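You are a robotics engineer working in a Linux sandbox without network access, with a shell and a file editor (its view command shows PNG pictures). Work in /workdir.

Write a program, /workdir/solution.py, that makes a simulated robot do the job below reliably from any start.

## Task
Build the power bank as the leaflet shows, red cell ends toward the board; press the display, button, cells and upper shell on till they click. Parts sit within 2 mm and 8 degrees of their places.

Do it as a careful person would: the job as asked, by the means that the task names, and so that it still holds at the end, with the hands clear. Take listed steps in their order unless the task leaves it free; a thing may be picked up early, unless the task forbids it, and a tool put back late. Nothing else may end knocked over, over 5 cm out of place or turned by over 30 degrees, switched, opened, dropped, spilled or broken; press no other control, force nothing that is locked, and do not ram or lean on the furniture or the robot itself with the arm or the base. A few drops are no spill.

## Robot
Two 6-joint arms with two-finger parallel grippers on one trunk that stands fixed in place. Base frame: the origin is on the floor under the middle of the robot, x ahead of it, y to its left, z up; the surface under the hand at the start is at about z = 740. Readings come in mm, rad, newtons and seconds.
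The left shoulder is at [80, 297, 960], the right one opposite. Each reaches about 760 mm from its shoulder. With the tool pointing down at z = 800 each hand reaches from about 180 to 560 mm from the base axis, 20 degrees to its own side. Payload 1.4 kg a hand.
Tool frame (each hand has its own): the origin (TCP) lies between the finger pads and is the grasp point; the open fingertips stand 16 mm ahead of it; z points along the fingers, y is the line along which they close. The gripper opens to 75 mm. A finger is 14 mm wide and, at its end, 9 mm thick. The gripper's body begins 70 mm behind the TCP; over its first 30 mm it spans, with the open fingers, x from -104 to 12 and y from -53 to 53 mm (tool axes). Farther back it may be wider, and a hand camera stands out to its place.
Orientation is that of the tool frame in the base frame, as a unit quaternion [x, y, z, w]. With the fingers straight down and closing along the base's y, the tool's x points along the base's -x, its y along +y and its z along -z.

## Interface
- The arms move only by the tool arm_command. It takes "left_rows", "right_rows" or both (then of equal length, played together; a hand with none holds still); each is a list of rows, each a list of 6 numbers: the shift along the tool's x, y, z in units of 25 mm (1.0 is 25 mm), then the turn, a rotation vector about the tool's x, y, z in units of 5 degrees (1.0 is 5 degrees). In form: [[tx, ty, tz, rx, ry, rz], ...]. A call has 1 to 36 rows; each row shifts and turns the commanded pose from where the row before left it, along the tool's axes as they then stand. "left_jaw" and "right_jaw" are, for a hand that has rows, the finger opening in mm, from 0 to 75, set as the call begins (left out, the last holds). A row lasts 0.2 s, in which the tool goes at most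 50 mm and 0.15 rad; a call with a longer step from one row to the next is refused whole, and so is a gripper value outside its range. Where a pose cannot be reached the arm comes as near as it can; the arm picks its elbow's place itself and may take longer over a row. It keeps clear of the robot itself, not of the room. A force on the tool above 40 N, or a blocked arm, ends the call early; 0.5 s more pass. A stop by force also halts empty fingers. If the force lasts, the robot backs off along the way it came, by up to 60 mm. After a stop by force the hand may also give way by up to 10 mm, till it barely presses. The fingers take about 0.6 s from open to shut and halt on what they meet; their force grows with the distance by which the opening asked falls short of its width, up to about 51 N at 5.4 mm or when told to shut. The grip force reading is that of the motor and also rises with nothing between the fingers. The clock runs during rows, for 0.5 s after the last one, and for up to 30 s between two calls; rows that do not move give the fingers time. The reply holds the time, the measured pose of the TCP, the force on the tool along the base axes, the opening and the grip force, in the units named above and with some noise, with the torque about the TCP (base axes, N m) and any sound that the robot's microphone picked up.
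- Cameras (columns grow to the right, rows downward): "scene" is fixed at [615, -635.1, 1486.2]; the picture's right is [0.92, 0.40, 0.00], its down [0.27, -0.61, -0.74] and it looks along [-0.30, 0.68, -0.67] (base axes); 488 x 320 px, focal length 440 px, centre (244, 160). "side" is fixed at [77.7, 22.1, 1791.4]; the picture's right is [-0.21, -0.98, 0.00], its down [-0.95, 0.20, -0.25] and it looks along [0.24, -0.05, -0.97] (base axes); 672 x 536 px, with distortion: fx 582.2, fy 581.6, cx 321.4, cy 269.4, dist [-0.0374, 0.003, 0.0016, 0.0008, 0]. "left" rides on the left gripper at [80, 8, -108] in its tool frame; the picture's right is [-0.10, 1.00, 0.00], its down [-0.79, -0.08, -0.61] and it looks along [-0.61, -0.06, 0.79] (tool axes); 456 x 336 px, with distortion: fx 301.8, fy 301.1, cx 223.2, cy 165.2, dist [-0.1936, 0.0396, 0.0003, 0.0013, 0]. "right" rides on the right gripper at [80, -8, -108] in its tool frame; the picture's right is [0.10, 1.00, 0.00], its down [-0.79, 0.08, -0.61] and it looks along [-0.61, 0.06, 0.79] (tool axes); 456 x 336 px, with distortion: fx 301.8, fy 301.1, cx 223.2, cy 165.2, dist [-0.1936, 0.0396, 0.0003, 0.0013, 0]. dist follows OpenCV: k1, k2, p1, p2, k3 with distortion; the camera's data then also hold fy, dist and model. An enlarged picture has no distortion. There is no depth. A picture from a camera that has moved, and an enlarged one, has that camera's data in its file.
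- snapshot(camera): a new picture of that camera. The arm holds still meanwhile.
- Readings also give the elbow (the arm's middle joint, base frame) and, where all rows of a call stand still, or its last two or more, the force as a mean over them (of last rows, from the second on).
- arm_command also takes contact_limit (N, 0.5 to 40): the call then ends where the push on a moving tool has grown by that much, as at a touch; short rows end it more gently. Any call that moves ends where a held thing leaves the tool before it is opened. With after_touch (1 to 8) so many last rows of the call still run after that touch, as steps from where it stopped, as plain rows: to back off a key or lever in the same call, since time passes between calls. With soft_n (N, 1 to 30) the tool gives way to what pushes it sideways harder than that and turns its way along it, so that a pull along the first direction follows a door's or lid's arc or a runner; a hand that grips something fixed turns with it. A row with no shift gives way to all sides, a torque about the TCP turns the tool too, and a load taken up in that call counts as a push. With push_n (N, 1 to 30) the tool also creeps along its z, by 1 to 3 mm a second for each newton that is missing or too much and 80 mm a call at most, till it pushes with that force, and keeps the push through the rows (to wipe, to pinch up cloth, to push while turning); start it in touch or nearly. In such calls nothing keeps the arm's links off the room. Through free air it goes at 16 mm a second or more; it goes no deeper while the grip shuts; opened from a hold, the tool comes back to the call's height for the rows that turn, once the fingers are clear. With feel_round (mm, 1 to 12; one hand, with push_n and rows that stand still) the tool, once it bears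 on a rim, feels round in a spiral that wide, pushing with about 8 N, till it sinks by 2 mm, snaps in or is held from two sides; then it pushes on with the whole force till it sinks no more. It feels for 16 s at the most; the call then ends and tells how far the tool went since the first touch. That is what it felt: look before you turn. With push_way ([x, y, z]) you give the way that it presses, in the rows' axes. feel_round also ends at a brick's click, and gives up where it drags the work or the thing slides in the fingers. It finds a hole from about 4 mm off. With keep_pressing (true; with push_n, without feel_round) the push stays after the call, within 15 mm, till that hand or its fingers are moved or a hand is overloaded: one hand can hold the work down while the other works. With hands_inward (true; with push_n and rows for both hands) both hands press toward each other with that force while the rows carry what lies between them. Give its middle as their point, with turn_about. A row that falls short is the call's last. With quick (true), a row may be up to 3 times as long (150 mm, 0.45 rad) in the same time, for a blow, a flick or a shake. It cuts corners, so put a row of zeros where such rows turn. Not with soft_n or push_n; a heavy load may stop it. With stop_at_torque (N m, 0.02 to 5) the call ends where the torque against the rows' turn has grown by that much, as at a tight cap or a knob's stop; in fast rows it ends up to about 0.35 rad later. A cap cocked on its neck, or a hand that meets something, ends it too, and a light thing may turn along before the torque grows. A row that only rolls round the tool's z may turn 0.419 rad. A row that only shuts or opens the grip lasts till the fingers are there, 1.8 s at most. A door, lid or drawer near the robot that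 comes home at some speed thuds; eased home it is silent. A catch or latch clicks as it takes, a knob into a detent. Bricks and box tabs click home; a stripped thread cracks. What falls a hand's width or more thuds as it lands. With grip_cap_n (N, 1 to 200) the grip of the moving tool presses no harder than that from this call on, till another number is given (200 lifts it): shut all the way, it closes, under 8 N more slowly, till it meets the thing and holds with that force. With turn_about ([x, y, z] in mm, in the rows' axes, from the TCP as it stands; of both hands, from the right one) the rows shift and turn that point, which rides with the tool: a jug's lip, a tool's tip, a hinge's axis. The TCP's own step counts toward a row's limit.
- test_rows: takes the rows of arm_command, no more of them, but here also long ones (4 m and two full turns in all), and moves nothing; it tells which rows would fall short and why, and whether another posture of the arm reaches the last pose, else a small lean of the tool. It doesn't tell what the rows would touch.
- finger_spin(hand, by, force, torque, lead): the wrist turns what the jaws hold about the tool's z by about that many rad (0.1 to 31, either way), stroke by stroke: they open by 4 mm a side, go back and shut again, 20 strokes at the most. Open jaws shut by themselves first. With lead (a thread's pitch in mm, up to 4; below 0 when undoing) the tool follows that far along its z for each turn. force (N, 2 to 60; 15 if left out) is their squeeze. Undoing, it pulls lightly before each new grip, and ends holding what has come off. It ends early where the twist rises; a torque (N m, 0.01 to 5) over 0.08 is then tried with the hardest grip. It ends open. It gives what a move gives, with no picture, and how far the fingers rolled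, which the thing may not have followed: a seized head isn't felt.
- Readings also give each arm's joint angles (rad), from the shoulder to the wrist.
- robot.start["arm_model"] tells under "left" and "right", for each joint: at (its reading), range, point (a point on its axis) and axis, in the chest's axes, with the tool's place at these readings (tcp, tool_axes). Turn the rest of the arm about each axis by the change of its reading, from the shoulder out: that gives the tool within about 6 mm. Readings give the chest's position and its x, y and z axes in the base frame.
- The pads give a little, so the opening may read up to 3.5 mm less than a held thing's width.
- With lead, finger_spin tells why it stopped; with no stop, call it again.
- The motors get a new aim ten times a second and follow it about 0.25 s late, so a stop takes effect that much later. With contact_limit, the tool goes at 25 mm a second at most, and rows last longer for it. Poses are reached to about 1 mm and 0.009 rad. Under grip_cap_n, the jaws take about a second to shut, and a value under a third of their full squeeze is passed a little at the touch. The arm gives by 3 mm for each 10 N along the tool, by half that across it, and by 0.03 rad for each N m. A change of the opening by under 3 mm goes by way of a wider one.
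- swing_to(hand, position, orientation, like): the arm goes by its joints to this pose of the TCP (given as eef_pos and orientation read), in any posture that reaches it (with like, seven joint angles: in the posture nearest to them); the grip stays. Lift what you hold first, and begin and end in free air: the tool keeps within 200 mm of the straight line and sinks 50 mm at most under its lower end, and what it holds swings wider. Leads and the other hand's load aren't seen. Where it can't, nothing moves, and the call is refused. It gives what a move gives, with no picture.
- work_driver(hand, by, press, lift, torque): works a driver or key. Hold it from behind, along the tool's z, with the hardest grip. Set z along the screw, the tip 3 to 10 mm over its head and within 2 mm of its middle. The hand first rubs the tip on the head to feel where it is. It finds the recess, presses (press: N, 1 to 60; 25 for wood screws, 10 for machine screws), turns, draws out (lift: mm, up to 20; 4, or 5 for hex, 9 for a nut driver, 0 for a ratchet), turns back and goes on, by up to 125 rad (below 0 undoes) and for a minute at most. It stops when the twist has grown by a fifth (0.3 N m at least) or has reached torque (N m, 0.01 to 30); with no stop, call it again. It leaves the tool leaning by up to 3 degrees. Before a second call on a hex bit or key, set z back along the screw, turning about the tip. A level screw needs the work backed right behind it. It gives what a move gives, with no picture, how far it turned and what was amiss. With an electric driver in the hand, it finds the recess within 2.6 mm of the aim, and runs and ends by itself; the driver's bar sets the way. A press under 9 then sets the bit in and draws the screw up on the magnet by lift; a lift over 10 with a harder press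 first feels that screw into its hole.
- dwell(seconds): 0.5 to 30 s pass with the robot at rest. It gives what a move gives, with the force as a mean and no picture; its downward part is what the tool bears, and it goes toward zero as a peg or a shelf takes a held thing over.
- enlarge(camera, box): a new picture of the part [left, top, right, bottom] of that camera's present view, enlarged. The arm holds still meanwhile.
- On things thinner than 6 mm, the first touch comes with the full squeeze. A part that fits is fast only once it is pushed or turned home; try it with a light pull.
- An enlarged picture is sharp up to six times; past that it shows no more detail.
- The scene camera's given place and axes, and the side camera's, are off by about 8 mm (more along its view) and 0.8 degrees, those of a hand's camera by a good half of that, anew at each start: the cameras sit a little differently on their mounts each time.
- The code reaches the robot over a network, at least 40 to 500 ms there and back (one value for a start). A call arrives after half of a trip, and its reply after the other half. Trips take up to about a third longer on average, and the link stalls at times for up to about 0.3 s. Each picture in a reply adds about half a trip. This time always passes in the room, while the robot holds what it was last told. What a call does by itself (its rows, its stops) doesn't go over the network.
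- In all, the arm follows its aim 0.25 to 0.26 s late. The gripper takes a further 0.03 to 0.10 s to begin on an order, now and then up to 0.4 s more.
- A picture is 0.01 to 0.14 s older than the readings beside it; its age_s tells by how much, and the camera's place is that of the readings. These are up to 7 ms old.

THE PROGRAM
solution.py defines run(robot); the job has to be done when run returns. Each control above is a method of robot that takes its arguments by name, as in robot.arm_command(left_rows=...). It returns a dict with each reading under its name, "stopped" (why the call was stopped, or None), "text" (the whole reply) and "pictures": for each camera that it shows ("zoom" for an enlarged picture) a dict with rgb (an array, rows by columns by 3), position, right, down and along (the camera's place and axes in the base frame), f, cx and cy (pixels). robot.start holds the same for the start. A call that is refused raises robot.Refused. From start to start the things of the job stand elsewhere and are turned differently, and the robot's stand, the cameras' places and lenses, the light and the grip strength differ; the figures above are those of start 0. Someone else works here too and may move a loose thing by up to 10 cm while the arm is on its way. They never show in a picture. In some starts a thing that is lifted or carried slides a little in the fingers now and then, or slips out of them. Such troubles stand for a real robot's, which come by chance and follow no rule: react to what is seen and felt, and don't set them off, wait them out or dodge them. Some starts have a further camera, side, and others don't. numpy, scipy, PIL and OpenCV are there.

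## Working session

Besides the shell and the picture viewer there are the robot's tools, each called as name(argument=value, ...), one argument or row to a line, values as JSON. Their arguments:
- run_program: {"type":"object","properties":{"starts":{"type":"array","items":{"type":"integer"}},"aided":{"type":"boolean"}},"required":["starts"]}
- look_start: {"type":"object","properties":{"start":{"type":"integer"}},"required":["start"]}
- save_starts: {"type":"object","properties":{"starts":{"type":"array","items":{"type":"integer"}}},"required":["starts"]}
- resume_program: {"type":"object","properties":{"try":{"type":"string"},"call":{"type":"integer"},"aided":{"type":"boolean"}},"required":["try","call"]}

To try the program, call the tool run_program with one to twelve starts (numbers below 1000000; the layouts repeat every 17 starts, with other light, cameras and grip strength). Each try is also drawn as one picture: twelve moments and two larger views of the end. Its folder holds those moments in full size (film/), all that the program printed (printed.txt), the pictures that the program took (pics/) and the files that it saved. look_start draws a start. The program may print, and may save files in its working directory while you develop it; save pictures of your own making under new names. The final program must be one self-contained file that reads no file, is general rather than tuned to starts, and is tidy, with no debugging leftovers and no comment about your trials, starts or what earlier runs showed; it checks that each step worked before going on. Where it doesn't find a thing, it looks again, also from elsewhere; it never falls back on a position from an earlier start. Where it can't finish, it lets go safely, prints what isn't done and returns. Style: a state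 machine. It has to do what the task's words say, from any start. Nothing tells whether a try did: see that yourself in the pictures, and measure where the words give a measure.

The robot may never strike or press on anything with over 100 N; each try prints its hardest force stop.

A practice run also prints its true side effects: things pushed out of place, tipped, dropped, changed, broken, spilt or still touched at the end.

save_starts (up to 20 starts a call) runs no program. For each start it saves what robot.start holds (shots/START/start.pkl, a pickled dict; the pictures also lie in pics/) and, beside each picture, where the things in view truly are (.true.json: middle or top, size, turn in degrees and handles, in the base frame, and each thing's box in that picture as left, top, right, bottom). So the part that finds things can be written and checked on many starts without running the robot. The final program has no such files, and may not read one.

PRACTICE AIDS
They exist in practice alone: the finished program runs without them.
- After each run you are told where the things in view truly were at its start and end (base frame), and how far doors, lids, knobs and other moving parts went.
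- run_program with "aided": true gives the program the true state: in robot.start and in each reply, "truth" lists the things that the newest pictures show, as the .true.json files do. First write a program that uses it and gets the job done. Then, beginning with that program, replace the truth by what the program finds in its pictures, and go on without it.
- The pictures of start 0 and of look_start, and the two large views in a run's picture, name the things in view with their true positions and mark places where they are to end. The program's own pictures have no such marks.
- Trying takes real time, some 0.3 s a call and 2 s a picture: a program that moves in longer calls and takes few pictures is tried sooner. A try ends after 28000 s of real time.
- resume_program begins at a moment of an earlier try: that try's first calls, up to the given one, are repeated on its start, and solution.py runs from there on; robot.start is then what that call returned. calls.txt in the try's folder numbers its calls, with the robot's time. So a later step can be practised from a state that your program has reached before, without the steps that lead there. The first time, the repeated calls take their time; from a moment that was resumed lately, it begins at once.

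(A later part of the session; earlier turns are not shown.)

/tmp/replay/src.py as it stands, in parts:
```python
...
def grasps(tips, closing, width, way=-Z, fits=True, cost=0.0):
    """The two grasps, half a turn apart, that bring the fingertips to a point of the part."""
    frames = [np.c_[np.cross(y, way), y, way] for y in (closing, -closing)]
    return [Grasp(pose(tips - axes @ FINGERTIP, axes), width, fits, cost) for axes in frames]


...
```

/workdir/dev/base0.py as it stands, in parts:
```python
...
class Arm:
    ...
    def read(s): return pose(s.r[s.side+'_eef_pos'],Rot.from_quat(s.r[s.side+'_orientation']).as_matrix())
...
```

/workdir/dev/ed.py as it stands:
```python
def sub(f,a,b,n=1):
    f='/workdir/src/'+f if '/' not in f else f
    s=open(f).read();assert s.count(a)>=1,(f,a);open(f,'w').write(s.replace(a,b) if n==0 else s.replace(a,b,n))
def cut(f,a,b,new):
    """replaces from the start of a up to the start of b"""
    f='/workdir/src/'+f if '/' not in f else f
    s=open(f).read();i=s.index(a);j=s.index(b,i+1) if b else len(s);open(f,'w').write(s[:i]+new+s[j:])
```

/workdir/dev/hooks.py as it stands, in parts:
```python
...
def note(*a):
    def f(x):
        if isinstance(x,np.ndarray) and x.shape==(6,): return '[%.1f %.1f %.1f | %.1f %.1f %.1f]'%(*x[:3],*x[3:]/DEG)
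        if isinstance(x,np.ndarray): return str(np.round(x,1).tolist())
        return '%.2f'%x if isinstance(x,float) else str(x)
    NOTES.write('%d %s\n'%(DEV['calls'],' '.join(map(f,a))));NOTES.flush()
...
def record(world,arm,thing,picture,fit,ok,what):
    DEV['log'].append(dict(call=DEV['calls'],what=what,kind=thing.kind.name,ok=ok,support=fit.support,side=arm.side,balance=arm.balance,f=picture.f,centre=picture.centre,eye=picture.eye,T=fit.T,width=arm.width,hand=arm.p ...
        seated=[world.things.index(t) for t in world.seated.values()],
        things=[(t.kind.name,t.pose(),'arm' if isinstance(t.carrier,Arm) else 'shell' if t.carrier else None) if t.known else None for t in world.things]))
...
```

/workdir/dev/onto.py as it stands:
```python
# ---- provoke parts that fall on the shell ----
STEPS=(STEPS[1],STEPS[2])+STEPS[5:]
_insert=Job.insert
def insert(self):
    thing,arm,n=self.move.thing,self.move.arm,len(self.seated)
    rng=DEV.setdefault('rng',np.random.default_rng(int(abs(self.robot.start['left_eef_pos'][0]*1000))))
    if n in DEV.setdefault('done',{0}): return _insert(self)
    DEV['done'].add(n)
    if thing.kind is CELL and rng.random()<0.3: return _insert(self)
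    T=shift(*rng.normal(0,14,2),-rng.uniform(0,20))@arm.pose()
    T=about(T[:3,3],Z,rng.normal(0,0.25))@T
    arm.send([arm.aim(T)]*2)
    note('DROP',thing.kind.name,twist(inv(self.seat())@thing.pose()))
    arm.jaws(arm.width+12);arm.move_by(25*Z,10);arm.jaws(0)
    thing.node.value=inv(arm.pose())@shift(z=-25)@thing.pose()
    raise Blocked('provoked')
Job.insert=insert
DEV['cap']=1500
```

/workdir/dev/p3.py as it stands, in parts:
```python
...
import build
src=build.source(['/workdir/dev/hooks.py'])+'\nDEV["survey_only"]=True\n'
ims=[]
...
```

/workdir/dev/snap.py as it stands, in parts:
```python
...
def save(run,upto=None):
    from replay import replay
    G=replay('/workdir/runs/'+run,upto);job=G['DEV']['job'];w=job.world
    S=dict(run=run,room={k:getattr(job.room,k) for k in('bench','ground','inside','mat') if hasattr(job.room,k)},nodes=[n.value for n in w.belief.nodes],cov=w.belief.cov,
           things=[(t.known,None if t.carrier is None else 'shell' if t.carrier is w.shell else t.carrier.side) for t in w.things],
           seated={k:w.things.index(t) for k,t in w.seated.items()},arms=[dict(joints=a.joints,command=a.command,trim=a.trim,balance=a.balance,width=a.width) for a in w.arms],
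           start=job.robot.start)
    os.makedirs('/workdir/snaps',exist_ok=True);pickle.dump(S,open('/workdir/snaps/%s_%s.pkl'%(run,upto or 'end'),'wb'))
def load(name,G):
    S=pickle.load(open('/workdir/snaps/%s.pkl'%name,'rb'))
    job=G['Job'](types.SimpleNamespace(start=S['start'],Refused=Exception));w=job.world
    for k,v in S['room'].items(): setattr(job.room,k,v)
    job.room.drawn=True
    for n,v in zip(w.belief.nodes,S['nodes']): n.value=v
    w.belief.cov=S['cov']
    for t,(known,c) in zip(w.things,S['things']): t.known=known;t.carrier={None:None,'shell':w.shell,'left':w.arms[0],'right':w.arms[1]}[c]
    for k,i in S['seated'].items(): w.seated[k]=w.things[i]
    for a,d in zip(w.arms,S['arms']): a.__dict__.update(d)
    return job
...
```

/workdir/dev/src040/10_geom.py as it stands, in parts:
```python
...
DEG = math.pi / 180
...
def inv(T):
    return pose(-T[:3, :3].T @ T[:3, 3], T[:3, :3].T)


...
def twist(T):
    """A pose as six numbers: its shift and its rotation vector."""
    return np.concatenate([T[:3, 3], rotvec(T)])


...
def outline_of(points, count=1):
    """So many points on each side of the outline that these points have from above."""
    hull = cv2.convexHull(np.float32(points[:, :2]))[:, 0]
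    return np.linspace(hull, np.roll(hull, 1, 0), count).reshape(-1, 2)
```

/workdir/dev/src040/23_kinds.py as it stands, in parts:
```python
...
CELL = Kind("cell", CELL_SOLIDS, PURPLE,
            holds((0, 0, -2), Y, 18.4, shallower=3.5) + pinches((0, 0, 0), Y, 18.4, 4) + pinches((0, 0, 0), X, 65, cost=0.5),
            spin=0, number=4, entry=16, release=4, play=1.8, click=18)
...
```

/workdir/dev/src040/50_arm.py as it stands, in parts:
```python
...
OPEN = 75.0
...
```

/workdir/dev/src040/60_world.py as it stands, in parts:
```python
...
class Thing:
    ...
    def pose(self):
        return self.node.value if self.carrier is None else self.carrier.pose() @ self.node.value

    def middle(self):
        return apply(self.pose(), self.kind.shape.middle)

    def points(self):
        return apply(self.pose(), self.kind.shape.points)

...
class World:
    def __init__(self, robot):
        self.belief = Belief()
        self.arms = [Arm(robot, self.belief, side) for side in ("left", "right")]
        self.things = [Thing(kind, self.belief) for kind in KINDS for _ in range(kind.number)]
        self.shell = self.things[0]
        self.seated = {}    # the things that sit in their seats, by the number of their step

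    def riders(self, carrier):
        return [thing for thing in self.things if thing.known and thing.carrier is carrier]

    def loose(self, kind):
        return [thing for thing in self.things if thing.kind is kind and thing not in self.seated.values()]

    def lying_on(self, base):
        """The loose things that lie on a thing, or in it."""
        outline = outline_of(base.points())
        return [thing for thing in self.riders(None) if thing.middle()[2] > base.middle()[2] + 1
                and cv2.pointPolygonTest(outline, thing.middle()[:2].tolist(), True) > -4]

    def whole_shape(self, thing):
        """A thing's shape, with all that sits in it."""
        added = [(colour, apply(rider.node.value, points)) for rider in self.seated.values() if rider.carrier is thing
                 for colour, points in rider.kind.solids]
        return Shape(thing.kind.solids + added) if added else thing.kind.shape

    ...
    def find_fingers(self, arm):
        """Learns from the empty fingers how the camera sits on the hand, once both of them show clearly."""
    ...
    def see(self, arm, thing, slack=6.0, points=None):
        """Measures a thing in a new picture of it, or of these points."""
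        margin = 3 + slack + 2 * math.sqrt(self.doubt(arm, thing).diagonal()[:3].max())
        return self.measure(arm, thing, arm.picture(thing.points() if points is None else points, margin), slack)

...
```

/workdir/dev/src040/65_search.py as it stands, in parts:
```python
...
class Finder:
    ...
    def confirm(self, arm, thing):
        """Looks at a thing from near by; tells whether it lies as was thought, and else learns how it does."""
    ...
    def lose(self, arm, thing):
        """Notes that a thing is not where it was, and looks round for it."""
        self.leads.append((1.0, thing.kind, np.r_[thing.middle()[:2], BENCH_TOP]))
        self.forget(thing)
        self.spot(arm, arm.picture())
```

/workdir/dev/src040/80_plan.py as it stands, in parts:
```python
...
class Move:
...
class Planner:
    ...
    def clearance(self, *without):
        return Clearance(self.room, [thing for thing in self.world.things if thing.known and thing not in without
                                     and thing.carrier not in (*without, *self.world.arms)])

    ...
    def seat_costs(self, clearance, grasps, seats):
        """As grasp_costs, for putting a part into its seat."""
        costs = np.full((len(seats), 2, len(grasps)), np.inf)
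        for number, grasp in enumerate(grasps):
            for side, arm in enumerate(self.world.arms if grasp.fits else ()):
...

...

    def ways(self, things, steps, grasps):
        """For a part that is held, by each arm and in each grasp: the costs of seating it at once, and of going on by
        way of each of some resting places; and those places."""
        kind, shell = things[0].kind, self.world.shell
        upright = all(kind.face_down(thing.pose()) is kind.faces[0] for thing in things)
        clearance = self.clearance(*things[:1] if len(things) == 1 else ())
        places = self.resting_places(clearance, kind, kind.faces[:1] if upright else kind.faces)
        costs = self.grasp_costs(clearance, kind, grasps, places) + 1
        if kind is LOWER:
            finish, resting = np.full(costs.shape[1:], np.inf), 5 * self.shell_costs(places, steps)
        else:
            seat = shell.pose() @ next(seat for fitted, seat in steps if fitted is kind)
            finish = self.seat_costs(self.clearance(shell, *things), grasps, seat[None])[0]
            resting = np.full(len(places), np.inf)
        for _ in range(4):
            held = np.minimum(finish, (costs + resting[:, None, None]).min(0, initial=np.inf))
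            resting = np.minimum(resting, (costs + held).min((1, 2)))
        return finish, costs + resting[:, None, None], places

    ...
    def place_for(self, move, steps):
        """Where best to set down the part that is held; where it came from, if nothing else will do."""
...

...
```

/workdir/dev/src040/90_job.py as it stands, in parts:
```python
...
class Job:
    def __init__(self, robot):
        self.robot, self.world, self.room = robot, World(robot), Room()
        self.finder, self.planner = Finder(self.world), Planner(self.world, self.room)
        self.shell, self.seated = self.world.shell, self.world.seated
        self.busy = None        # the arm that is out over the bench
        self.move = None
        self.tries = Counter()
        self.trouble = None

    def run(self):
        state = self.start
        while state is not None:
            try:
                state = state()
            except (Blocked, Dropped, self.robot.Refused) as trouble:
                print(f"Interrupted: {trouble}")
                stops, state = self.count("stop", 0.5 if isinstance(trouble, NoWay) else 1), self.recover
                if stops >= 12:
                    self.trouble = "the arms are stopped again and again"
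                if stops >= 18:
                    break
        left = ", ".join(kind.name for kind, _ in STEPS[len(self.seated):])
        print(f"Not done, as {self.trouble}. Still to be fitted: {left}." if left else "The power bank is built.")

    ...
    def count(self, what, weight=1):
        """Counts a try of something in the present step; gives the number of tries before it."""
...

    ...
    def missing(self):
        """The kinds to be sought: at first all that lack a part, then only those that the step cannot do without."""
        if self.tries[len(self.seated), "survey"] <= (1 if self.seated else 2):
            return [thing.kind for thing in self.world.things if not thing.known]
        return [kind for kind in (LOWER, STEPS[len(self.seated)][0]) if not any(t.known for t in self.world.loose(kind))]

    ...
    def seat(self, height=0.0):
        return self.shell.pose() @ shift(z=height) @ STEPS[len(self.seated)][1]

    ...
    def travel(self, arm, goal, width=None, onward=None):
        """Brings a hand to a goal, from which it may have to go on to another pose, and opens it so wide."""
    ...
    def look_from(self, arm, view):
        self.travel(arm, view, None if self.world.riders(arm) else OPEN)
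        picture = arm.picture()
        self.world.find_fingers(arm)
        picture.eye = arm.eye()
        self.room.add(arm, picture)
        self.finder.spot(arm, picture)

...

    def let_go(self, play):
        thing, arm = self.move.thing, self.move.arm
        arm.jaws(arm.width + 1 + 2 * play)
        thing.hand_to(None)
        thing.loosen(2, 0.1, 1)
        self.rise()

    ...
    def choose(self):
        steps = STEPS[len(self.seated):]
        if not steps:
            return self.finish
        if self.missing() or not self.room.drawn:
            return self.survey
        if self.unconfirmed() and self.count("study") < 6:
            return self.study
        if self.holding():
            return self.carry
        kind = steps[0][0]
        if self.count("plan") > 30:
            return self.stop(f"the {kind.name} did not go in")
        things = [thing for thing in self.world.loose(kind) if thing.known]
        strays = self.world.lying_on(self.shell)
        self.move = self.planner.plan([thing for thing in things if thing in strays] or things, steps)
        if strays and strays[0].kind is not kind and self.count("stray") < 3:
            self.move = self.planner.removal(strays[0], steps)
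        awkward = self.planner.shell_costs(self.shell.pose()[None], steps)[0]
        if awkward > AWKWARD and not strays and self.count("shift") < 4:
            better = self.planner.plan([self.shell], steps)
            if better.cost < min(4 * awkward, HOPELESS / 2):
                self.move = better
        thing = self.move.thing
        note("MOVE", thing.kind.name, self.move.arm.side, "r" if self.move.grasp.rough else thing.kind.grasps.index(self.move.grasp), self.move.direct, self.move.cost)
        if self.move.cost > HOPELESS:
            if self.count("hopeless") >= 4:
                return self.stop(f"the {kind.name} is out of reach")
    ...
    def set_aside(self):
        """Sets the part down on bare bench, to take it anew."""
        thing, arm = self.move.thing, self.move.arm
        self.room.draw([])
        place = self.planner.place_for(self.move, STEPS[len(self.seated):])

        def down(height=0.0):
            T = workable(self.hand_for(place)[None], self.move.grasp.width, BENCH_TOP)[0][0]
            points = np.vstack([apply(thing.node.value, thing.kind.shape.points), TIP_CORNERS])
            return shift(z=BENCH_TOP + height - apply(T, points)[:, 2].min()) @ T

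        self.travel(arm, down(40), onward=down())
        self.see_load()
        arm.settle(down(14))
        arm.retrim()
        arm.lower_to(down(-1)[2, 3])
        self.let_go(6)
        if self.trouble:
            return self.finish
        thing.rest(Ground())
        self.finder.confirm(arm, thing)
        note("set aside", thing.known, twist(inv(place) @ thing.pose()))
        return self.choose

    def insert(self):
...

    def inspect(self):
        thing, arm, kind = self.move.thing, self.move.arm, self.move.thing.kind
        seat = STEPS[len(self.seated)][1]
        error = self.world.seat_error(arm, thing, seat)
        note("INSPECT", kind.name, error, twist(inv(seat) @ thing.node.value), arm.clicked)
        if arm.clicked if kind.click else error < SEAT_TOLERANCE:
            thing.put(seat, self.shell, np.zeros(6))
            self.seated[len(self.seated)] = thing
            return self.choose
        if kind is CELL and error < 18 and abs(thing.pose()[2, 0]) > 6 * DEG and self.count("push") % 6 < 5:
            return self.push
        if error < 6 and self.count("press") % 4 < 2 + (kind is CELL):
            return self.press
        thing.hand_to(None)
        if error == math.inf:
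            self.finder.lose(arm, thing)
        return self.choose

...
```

View /workdir/tmp/a.png

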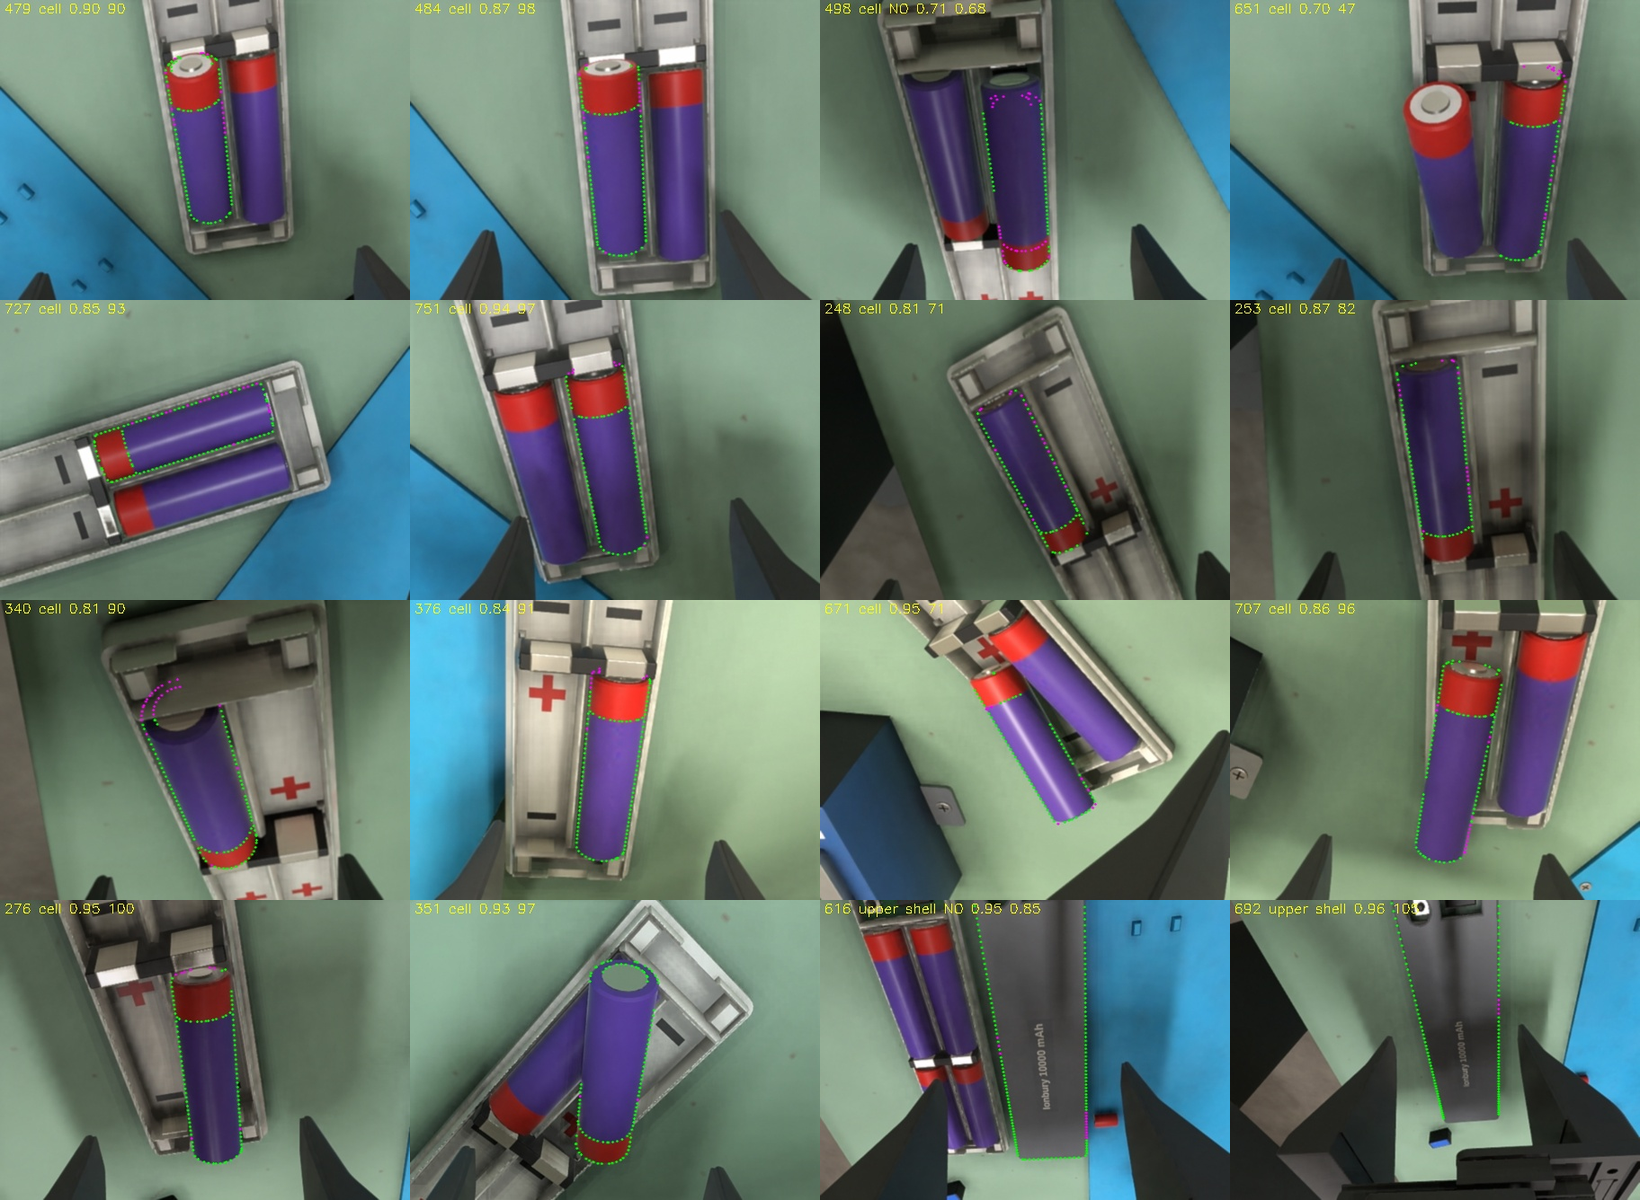

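```bash
cd /workdir; grep -n "STEPS" src/*.py dev/hooks.py dev/snap.py dev/replay.py | grep -v "TONE_STEPS"; cat > dev/e_inplace.py <<'E'
exec(open('/workdir/dev/ed.py').read())
J='90_job.py'
sub(J,'''        self.busy = None        # the arm that is out over the bench
''','''        self.steps = list(STEPS)    # those that are still to be done
        self.busy = None            # the arm that is out over the bench
''')
sub(J,'for kind, _ in STEPS[len(self.seated):])','for kind, _ in self.steps)')
sub(J,'STEPS[len(self.seated)][0]','self.steps[0][0]',0)
sub(J,'STEPS[len(self.seated)][1]','self.steps[0][1]',0)
sub(J,'self.planner.place_for(self.move, STEPS[len(self.seated):])','self.planner.place_for(self.move, self.steps)')
sub(J,'''        steps = STEPS[len(self.seated):]
''','''        steps = self.steps
''')
sub(J,'''        things = [thing for thing in self.world.loose(kind) if thing.known]
        strays =''','''        things = [thing for thing in self.world.loose(kind) if thing.known]
        for thing, (number, (_, seat)) in itertools.product(things, enumerate(steps)):
            if kind is steps[number][0] is CELL and self.world.lies_in(thing, seat) and self.count("fallen in") % 5 < 2:
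                steps.insert(0, steps.pop(number))
                self.move = self.planner.touch(thing, self.seat())
                return self.attend
        strays =''')
sub(J,'''    def inspect(self):
''','''    def attend(self):
        """Goes to a cell that has fallen into a seat, to bring it home from there."""
        thing, arm, grasp = self.move.thing, self.move.arm, self.move.grasp
        note("ATTEND", arm.side, twist(inv(self.seat()) @ thing.pose()))
        self.travel(arm, self.seat(CELL.entry + 35) @ grasp.G, OPEN, self.seat() @ grasp.G)
        for looked_at in (self.shell, thing):
            if not self.world.see(arm, looked_at, 10):
                self.finder.lose(arm, looked_at)
                return self.choose
        if not self.world.lies_in(thing, self.steps[0][1]):
            return self.choose
        arm.clicked = any(arm.clicked for arm in self.world.arms)
        return self.inspect if arm.clicked else self.push if self.propped() else self.press

    def inspect(self):
''')
sub(J,'''            self.seated[len(self.seated)] = thing
''','''            self.seated.append(thing)
            self.steps.pop(0)
            for arm in self.world.arms:
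                arm.clicked = False
''')
sub(J,'if kind is CELL and error < 18 and abs(thing.pose()[2, 0]) > 6 * DEG and','if error < 18 and self.propped() and')
sub(J,'''    def let_go(self, play):
''','''    def propped(self):
        return self.move.thing.kind is CELL and abs(self.move.thing.pose()[2, 0]) > 6 * DEG

    def let_go(self, play):
''')
W='60_world.py'
sub(W,'''        self.seated = {}    # the things that sit in their seats, by the number of their step''','''        self.seated = []    # the things that sit in their seats''')
sub(W,'self.seated.values()','self.seated',0)
sub(W,'''    def whole_shape(self, thing):
''','''    def lies_in(self, cell, seat):
        """Whether a loose cell lies the right way round in a seat, though perhaps propped up at one end."""
        off = inv(self.shell.pose() @ seat) @ cell.pose()
        return off[0, 0] > 0.9 and abs(off[1, 0]) < 0.1 and (np.abs(off[:3, 3]) < (12, 4.5, 12)).all()

    def whole_shape(self, thing):
''')
sub('80_plan.py','''    def ways(self, things, steps, grasps):
''','''    def touch(self, thing, seat):
        """The move that brings a hand over a part which lies at its seat, as if the hand had put it there."""
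        costs = self.seat_costs(self.clearance(self.world.shell, thing), thing.kind.grasps, seat[None])[0]
        side, number = np.unravel_index(costs.argmin(), costs.shape)
        return Move(thing, self.world.arms[side], thing.kind.grasps[number], seat, True, costs.min())

    def ways(self, things, steps, grasps):
''')
sub(J,'''        self.world.find_fingers(arm)
        if not self.finder.confirm(arm, thing):''','''        self.world.find_fingers(arm)
        if thing in self.world.lying_on(self.shell):
            self.world.see(arm, self.shell, 16)
        if not self.finder.confirm(arm, thing):''')
sub('/workdir/dev/hooks.py','world.seated.values()','world.seated')
sub('/workdir/dev/snap.py','w.seated.items()','enumerate(w.seated)')
sub('/workdir/dev/snap.py',"w.seated[k]=w.things[i]","w.seated.append(w.things[i])")
E
python3 dev/e_inplace.py; grep -n "seated" src/*.py | grep -v "len(self.seated)"; sed -n '/def choose/,/def approach/p' src/90_job.py
```

```text
src/23_kinds.py:106:STEPS = ((TORCH, shift(-85.5, 0, 2.4)), (BAR, shift(-9.4, 0, 2.3)), (BOARD, shift(76.5, 0, 5)),
src/90_job.py:51:        left = ", ".join(kind.name for kind, _ in STEPS[len(self.seated):])
src/90_job.py:75:        return [kind for kind in (LOWER, STEPS[len(self.seated)][0]) if not any(t.known for t in self.world.loose(kind))]
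src/90_job.py:78:        kinds = {LOWER, UPPER} & {LOWER, STEPS[len(self.seated)][0]}
src/90_job.py:82:        return self.shell.pose() @ shift(z=height) @ STEPS[len(self.seated)][1]
src/90_job.py:239:        steps = STEPS[len(self.seated):]
src/90_job.py:322:        place = self.planner.place_for(self.move, STEPS[len(self.seated):])
src/90_job.py:347:        shy = shift(x=0.6 * np.sign(STEPS[len(self.seated)][1][0, 3]) * (kind is CELL))
src/90_job.py:377:        seat = STEPS[len(self.seated)][1]
src/60_world.py:115:        self.seated = []    # the things that sit in their seats
src/60_world.py:121:        return [thing for thing in self.things if thing.kind is kind and thing not in self.seated]
src/60_world.py:136:        added = [(colour, apply(rider.node.value, points)) for rider in self.seated if rider.carrier is thing
src/60_world.py:142:        gone = [without, *(self.seated if without is self.shell or not self.shell.known else ())]
src/90_job.py:33:        self.shell, self.seated = self.world.shell, self.world.seated
src/90_job.py:231:        self.room.draw([thing for thing in self.world.riders(None) if not self.seated and number < 3])
src/90_job.py:407:            self.seated.append(thing)
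    def choose(self):
        steps = self.steps
        if not steps:
            return self.finish
        if self.missing() or not self.room.drawn:
            return self.survey
        if self.unconfirmed() and self.count("study") < 6:
            return self.study
        if self.holding():
            return self.carry
        kind = steps[0][0]
        if self.count("plan") > 30:
            return self.stop(f"the {kind.name} did not go in")
        things = [thing for thing in self.world.loose(kind) if thing.known]
        for thing, (number, (_, seat)) in itertools.product(things, enumerate(steps)):
            if kind is steps[number][0] is CELL and self.world.lies_in(thing, seat) and self.count("fallen in") % 5 < 2:
                steps.insert(0, steps.pop(number))
                self.move = self.planner.touch(thing, self.seat())
                return self.attend
        strays = self.world.lying_on(self.shell)
        self.move = self.planner.plan([thing for thing in things if thing in strays] or things, steps)
        if strays and strays[0].kind is not kind and self.count("stray") < 3:
            self.move = self.planner.removal(strays[0], steps)
        awkward = self.planner.shell_costs(self.shell.pose()[None], steps)[0]
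        if awkward > AWKWARD and not strays and self.count("shift") < 4:
            better = self.planner.plan([self.shell], steps)
            if better.cost < min(4 * awkward, HOPELESS / 2):
                self.move = better
        thing = self.move.thing
        note("MOVE", thing.kind.name, self.move.arm.side, "r" if self.move.grasp.rough else thing.kind.grasps.index(self.move.grasp), self.move.direct, self.move.cost)
        if self.move.cost > HOPELESS:
            if self.count("hopeless") >= 4:
                return self.stop(f"the {kind.name} is out of reach")
            self.finder.forget(thing)
            return self.survey
        alike = inv(thing.pose()) @ self.move.origin
        self.world.belief.assign(thing.node, lambda: thing.node.value @ alike)
        return self.approach

    def approach(self):
```

```bash
cd /workdir; cat > dev/e2_inplace.py <<'E'
exec(open('/workdir/dev/ed.py').read())
J='90_job.py'
sub(J,'any(arm.clicked for arm in self.world.arms)','any(either.clicked for either in self.world.arms)')
sub(J,'''            for arm in self.world.arms:
                arm.clicked = False
''','''            for either in self.world.arms:
                either.clicked = False
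''')
cut('60_world.py','        outline = outline_of(base.points())','    def lies_in','''        outline = outline_of(base.points())
        depths = {thing: cv2.pointPolygonTest(outline, thing.middle()[:2].tolist(), True) for thing in self.riders(None)}
        return [thing for thing, depth in depths.items()
                if thing is not base and depth > -4 and thing.middle()[2] > base.middle()[2] + 1 - min(depth, 10) / 2]

''')
E
python3 dev/e2_inplace.py; sed -i 's/^STEPS=.*/STEPS=(STEPS[1],)+STEPS[5:9]/; s/rng.normal(0,14,2)/rng.normal(0,5,2)/; s/rng.normal(0,0.25)/rng.normal(0,0.1)/; s/rng.random()<0.3/rng.random()<0.0/; s/=1500/=1000/' dev/onto.py; cat dev/onto.py; python3 dev/build.py dev/hooks.py dev/onto.py
```

```text
# ---- provoke parts that fall on the shell ----
STEPS=(STEPS[1],)+STEPS[5:9]
_insert=Job.insert
def insert(self):
    thing,arm,n=self.move.thing,self.move.arm,len(self.seated)
    rng=DEV.setdefault('rng',np.random.default_rng(int(abs(self.robot.start['left_eef_pos'][0]*1000))))
    if n in DEV.setdefault('done',{0}): return _insert(self)
    DEV['done'].add(n)
    if thing.kind is CELL and rng.random()<0.0: return _insert(self)
    T=shift(*rng.normal(0,5,2),-rng.uniform(0,20))@arm.pose()
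    T=about(T[:3,3],Z,rng.normal(0,0.1))@T
    arm.send([arm.aim(T)]*2)
    note('DROP',thing.kind.name,twist(inv(self.seat())@thing.pose()))
    arm.jaws(arm.width+12);arm.move_by(25*Z,10);arm.jaws(0)
    thing.node.value=inv(arm.pose())@shift(z=-25)@thing.pose()
    raise Blocked('provoked')
Job.insert=insert
DEV['cap']=1000
```

run_program(
  starts=[1,5,10,11,12,13],
)

```text
start 1: the program ran to its end; ended at 783 s after 475 calls; force stops 0; side effects: none; picture: runs/043_start1/film.png
truly, at the start (base frame, mm): white lower shell middle [349.0, -147.0, 747.0], turned -82.0 degrees; black contact bar middle [502.0, 121.0, 751.0], turned -130.0 degrees; yellow torch module middle [544.0, 15.0, 751.0], turned -92.0 degrees; green charger board middle [604.0, -37.0, 746.0], turned -24.0 degrees; blue charge display middle [598.0, 15.0, 749.0], turned 51.0 degrees; red button cap middle [548.0, 122.0, 751.0], turned -168.0 degrees; purple cell middle [369.0, 188.0, 749.0], turned -71.0 degrees; purple cell middle [382.0, 56.0, 749.0], turned -103.0 degrees; purple cell middle [422.0, 193.0, 749.0], turned -91.0 degrees; purple cell middle [313.0, 126.0, 749.0], turned -104.0 degrees; grey upper shell middle [417.0, 357.0, 748.0], turned 21.0 degrees; red test lead middle [370.0, -410.0, 743.0]; red banana plug middle [480.0, -378.0, 745.0], turned -90.0 degrees
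truly, at the end (base frame, mm): white lower shell middle [350.0, -147.0, 747.0], turned -81.0 degrees; black contact bar middle [348.0, -137.0, 750.0], turned 99.0 degrees; yellow torch module middle [544.0, 15.0, 751.0], turned -92.0 degrees; green charger board middle [604.0, -37.0, 746.0], turned -24.0 degrees; blue charge display middle [598.0, 15.0, 749.0], turned 51.0 degrees; red button cap middle [548.0, 122.0, 751.0], turned -168.0 degrees; purple cell middle [365.0, -171.0, 752.0], turned -81.0 degrees; purple cell middle [332.0, -104.0, 752.0], turned -81.0 degrees; purple cell middle [343.0, -175.0, 752.0], turned -81.0 degrees; purple cell middle [354.0, -100.0, 752.0], turned -81.0 degrees; grey upper shell middle [417.0, 357.0, 748.0], turned 21.0 degrees; red test lead middle [370.0, -410.0, 743.0]
Interrupted: provoked
Interrupted: provoked
Interrupted: provoked
Interrupted: provoked
The power bank is built.

start 5: the program ran to its end; ended at 809 s after 491 calls; force stops 0; side effects: none; picture: runs/043_start5/film.png
truly, at the start (base frame, mm): white lower shell middle [339.0, 1.0, 747.0], turned 75.0 degrees; black contact bar middle [260.0, -150.0, 748.0], turned -30.0 degrees; yellow torch module middle [539.0, -29.0, 751.0], turned -134.0 degrees; green charger board middle [388.0, -184.0, 751.0], turned -36.0 degrees; blue charge display middle [650.0, 51.0, 750.0], turned 99.0 degrees; red button cap middle [280.0, -266.0, 748.0], turned -46.0 degrees; purple cell middle [478.0, -177.0, 752.0], turned -71.0 degrees; purple cell middle [412.0, 132.0, 749.0], turned 76.0 degrees; purple cell middle [492.0, -110.0, 752.0], turned -47.0 degrees; purple cell middle [491.0, -306.0, 749.0], turned 137.0 degrees; grey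 upper shell middle [565.0, 208.0, 748.0], turned 45.0 degrees; red banana plug middle [213.0, -324.0, 745.0], turned -135.0 degrees; red test lead middle [113.0, -269.0, 743.0]; red banana plug middle [168.0, -369.0, 745.0], turned -135.0 degrees; leaflet middle [754.0, -164.0, 873.0], turned -145.0 degrees
truly, at the end (base frame, mm): white lower shell middle [338.0, 4.0, 747.0], turned 76.0 degrees; black contact bar middle [335.0, -5.0, 750.0], turned -104.0 degrees; yellow torch module middle [539.0, -29.0, 751.0], turned -134.0 degrees; green charger board middle [388.0, -184.0, 751.0], turned -36.0 degrees; blue charge display middle [650.0, 51.0, 750.0], turned 99.0 degrees; red button cap middle [280.0, -266.0, 748.0], turned -46.0 degrees; purple cell middle [316.0, -37.0, 752.0], turned 76.0 degrees; purple cell middle [338.0, -42.0, 752.0], turned 75.0 degrees; purple cell middle [355.0, 27.0, 752.0], turned 76.0 degrees; purple cell middle [333.0, 33.0, 752.0], turned 76.0 degrees; grey upper shell middle [565.0, 208.0, 748.0], turned 45.0 degrees; red banana plug middle [213.0, -324.0, 745.0], turned -135.0 degrees; red banana plug middle [168.0, -369.0, 745.0], turned -135.0 degrees
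Interrupted: provoked
Interrupted: provoked
Interrupted: provoked
Interrupted: the left arm was stopped: stopped in row 11 (left hand): the held thing left the tool; the commanded pose is now the measured one
Interrupted: provoked
The power bank is built.

start 10: the program ran to its end; ended at 1364 s after 668 calls; force stops 0; side effects: none; picture: runs/043_start10/film.png
truly, at the start (base frame, mm): white lower shell middle [339.0, -6.0, 747.0], turned -1.0 degrees; black contact bar middle [547.0, 93.0, 751.0], turned -178.0 degrees; yellow torch module middle [405.0, 158.0, 748.0], turned -10.0 degrees; green charger board middle [322.0, 67.0, 744.0], turned 76.0 degrees; blue charge display middle [349.0, -78.0, 747.0], turned -58.0 degrees; red button cap middle [513.0, 39.0, 751.0], turned -163.0 degrees; purple cell middle [290.0, 291.0, 749.0], turned -73.0 degrees; purple cell middle [463.0, 314.0, 749.0], turned -28.0 degrees; purple cell middle [333.0, 171.0, 749.0], turned -75.0 degrees; purple cell middle [448.0, -181.0, 752.0], turned -6.0 degrees; grey upper shell middle [353.0, 340.0, 748.0], turned 89.0 degrees; red test lead middle [370.0, -410.0, 743.0]
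truly, at the end (base frame, mm): white lower shell middle [338.0, -66.0, 747.0], turned 5.0 degrees; black contact bar middle [329.0, -66.0, 750.0], turned 5.0 degrees; yellow torch module middle [405.0, 158.0, 748.0], turned -10.0 degrees; green charger board middle [322.0, 67.0, 744.0], turned 76.0 degrees; blue charge display middle [349.0, -97.0, 747.0], turned -86.0 degrees; red button cap middle [513.0, 39.0, 751.0], turned -163.0 degrees; purple cell middle [290.0, 291.0, 749.0], turned -73.0 degrees; purple cell middle [402.0, 33.0, 749.0], turned 120.0 degrees; purple cell middle [294.0, -80.0, 752.0], turned 5.0 degrees; purple cell middle [448.0, -181.0, 752.0], turned -6.0 degrees; grey upper shell middle [353.0, 340.0, 748.0], turned 89.0 degrees; leaflet middle [721.0, 67.0, 873.0], turned -86.0 degrees; red banana plug middle [480.0, -378.0, 745.0], turned -90.0 degrees; red test lead middle [370.0, -410.0, 743.0]
Interrupted: provoked
Interrupted: provoked
Interrupted: the left arm was stopped: out of reach
CRASH ys(things, steps, grasps)
                        ~~~~~~~~~^^^^^^^^^^^^^^^^^^^^^^^
  File "solution.py", line 1858, in ways
    seat = shell.pose() @ next(seat for fitted, seat in steps if fitted is kind)
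                          ~~~~^^^^^^^^^^^^^^^^^^^^^^^^^^^^^^^^^^^^^^^^^^^^^^^^^^
StopIteration

start 11: the program ran to its end; ended at 1033 s after 516 calls; force stops 0; side effects: none; picture: runs/043_start11/film.png
truly, at the start (base frame, mm): white lower shell middle [434.0, 11.0, 747.0], turned -134.0 degrees; black contact bar middle [678.0, -113.0, 748.0], turned -10.0 degrees; yellow torch module middle [323.0, -88.0, 748.0], turned 55.0 degrees; green charger board middle [553.0, -222.0, 746.0], turned 104.0 degrees; blue charge display middle [478.0, -77.0, 750.0], turned -40.0 degrees; red button cap middle [598.0, -81.0, 751.0], turned 119.0 degrees; purple cell middle [615.0, -146.0, 752.0], turned -145.0 degrees; purple cell middle [385.0, -291.0, 752.0], turned -174.0 degrees; purple cell middle [556.0, 125.0, 749.0], turned -134.0 degrees; purple cell middle [465.0, -207.0, 752.0], turned 53.0 degrees; grey upper shell middle [508.0, 187.0, 748.0], turned -133.0 degrees; red banana plug middle [213.0, -394.0, 745.0], turned -135.0 degrees; red banana plug middle [168.0, -440.0, 745.0], turned -135.0 degrees; wiring chart middle [292.0, -802.0, 873.0], turned -135.0 degrees; red test lead middle [113.0, -340.0, 743.0]
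truly, at the end (base frame, mm): white lower shell middle [437.0, 12.0, 747.0], turned -135.0 degrees; black contact bar middle [443.0, 19.0, 750.0], turned -134.0 degrees; yellow torch module middle [323.0, -88.0, 748.0], turned 55.0 degrees; green charger board middle [553.0, -222.0, 746.0], turned 104.0 degrees; blue charge display middle [478.0, -77.0, 750.0], turned -40.0 degrees; red button cap middle [598.0, -81.0, 751.0], turned 119.0 degrees; purple cell middle [410.0, 1.0, 752.0], turned -135.0 degrees; purple cell middle [461.0, 52.0, 752.0], turned -135.0 degrees; purple cell middle [426.0, -15.0, 752.0], turned -135.0 degrees; purple cell middle [476.0, 36.0, 752.0], turned -135.0 degrees; grey upper shell middle [508.0, 187.0, 748.0], turned -133.0 degrees; red banana plug middle [213.0, -394.0, 745.0], turned -135.0 degrees
Interrupted: provoked
Interrupted: provoked
Interrupted: provoked
Interrupted: provoked
The power bank is built.

start 12: the program ran to its end; ended at 1448 s after 756 calls; force stops 0; side effects: none; picture: runs/043_start12/film.png
truly, at the start (base frame, mm): white lower shell middle [295.0, -72.0, 747.0], turned -94.0 degrees; black contact bar middle [446.0, 87.0, 748.0], turned 125.0 degrees; yellow torch module middle [493.0, 111.0, 748.0], turned 20.0 degrees; green charger board middle [317.0, -237.0, 744.0], turned -103.0 degrees; blue charge display middle [394.0, -321.0, 747.0], turned -167.0 degrees; red button cap middle [593.0, 26.0, 751.0], turned 90.0 degrees; purple cell middle [499.0, -112.0, 752.0], turned 122.0 degrees; purple cell middle [600.0, -72.0, 752.0], turned -11.0 degrees; purple cell middle [492.0, 211.0, 749.0], turned 13.0 degrees; purple cell middle [565.0, -147.0, 749.0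], turned 49.0 degrees; grey upper shell middle [614.0, 190.0, 748.0], turned -143.0 degrees; red banana plug middle [213.0, -324.0, 745.0], turned -135.0 degrees; leaflet middle [756.0, -162.0, 873.0], turned -130.0 degrees
truly, at the end (base frame, mm): white lower shell middle [278.0, -60.0, 747.0], turned -97.0 degrees; black contact bar middle [279.0, -50.0, 750.0], turned 83.0 degrees; yellow torch module middle [493.0, 111.0, 748.0], turned 20.0 degrees; green charger board middle [317.0, -237.0, 744.0], turned -103.0 degrees; blue charge display middle [394.0, -321.0, 747.0], turned -167.0 degrees; red button cap middle [593.0, 26.0, 751.0], turned 90.0 degrees; purple cell middle [294.0, -16.0, 752.0], turned -97.0 degrees; purple cell middle [263.0, -85.0, 752.0], turned -97.0 degrees; purple cell middle [272.0, -14.0, 752.0], turned -97.0 degrees; purple cell middle [285.0, -88.0, 752.0], turned -97.0 degrees; grey upper shell middle [614.0, 190.0, 748.0], turned -143.0 degrees; red banana plug middle [213.0, -324.0, 745.0], turned -135.0 degrees
Interrupted: provoked
Interrupted: provoked
Interrupted: provoked
Interrupted: provoked
The power bank is built.

start 13: the program ran to its end; ended at 955 s after 472 calls; force stops 0; side effects: none; picture: runs/043_start13/film.png
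truly, at the start (base frame, mm): white lower shell middle [328.0, -134.0, 747.0], turned -136.0 degrees; black contact bar middle [263.0, -94.0, 748.0], turned 160.0 degrees; yellow torch module middle [478.0, -199.0, 751.0], turned 49.0 degrees; green charger board middle [225.0, -345.0, 744.0], turned -104.0 degrees; blue charge display middle [450.0, -160.0, 750.0], turned -73.0 degrees; red button cap middle [589.0, -104.0, 751.0], turned 24.0 degrees; purple cell middle [508.0, -27.0, 751.0], turned 172.0 degrees; purple cell middle [202.0, -213.0, 749.0], turned -127.0 degrees; purple cell middle [383.0, 34.0, 749.0], turned 139.0 degrees; purple cell middle [288.0, -220.0, 749.0], turned 44.0 degrees; grey upper shell middle [581.0, 121.0, 748.0], turned 14.0 degrees; red banana plug middle [142.0, -465.0, 745.0], turned -135.0 degrees; leaflet middle [593.0, -398.0, 873.0], turned -150.0 degrees; red test lead middle [42.0, -410.0, 743.0]
truly, at the end (base frame, mm): white lower shell middle [339.0, -99.0, 747.0], turned -166.0 degrees; black contact bar middle [348.0, -97.0, 750.0], turned 14.0 degrees; yellow torch module middle [478.0, -199.0, 751.0], turned 49.0 degrees; green charger board middle [225.0, -345.0, 744.0], turned -104.0 degrees; blue charge display middle [450.0, -160.0, 750.0], turned -73.0 degrees; red button cap middle [589.0, -104.0, 751.0], turned 24.0 degrees; purple cell middle [385.0, -99.0, 752.0], turned -166.0 degrees; purple cell middle [316.0, -117.0, 752.0], turned -166.0 degrees; purple cell middle [380.0, -77.0, 752.0], turned -166.0 degrees; purple cell middle [310.0, -95.0, 752.0], turned -166.0 degrees; grey upper shell middle [581.0, 121.0, 748.0], turned 14.0 degrees
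Interrupted: provoked
Interrupted: provoked
Interrupted: provoked
Interrupted: the right arm finds no way
Interrupted: provoked
The power bank is built.
```

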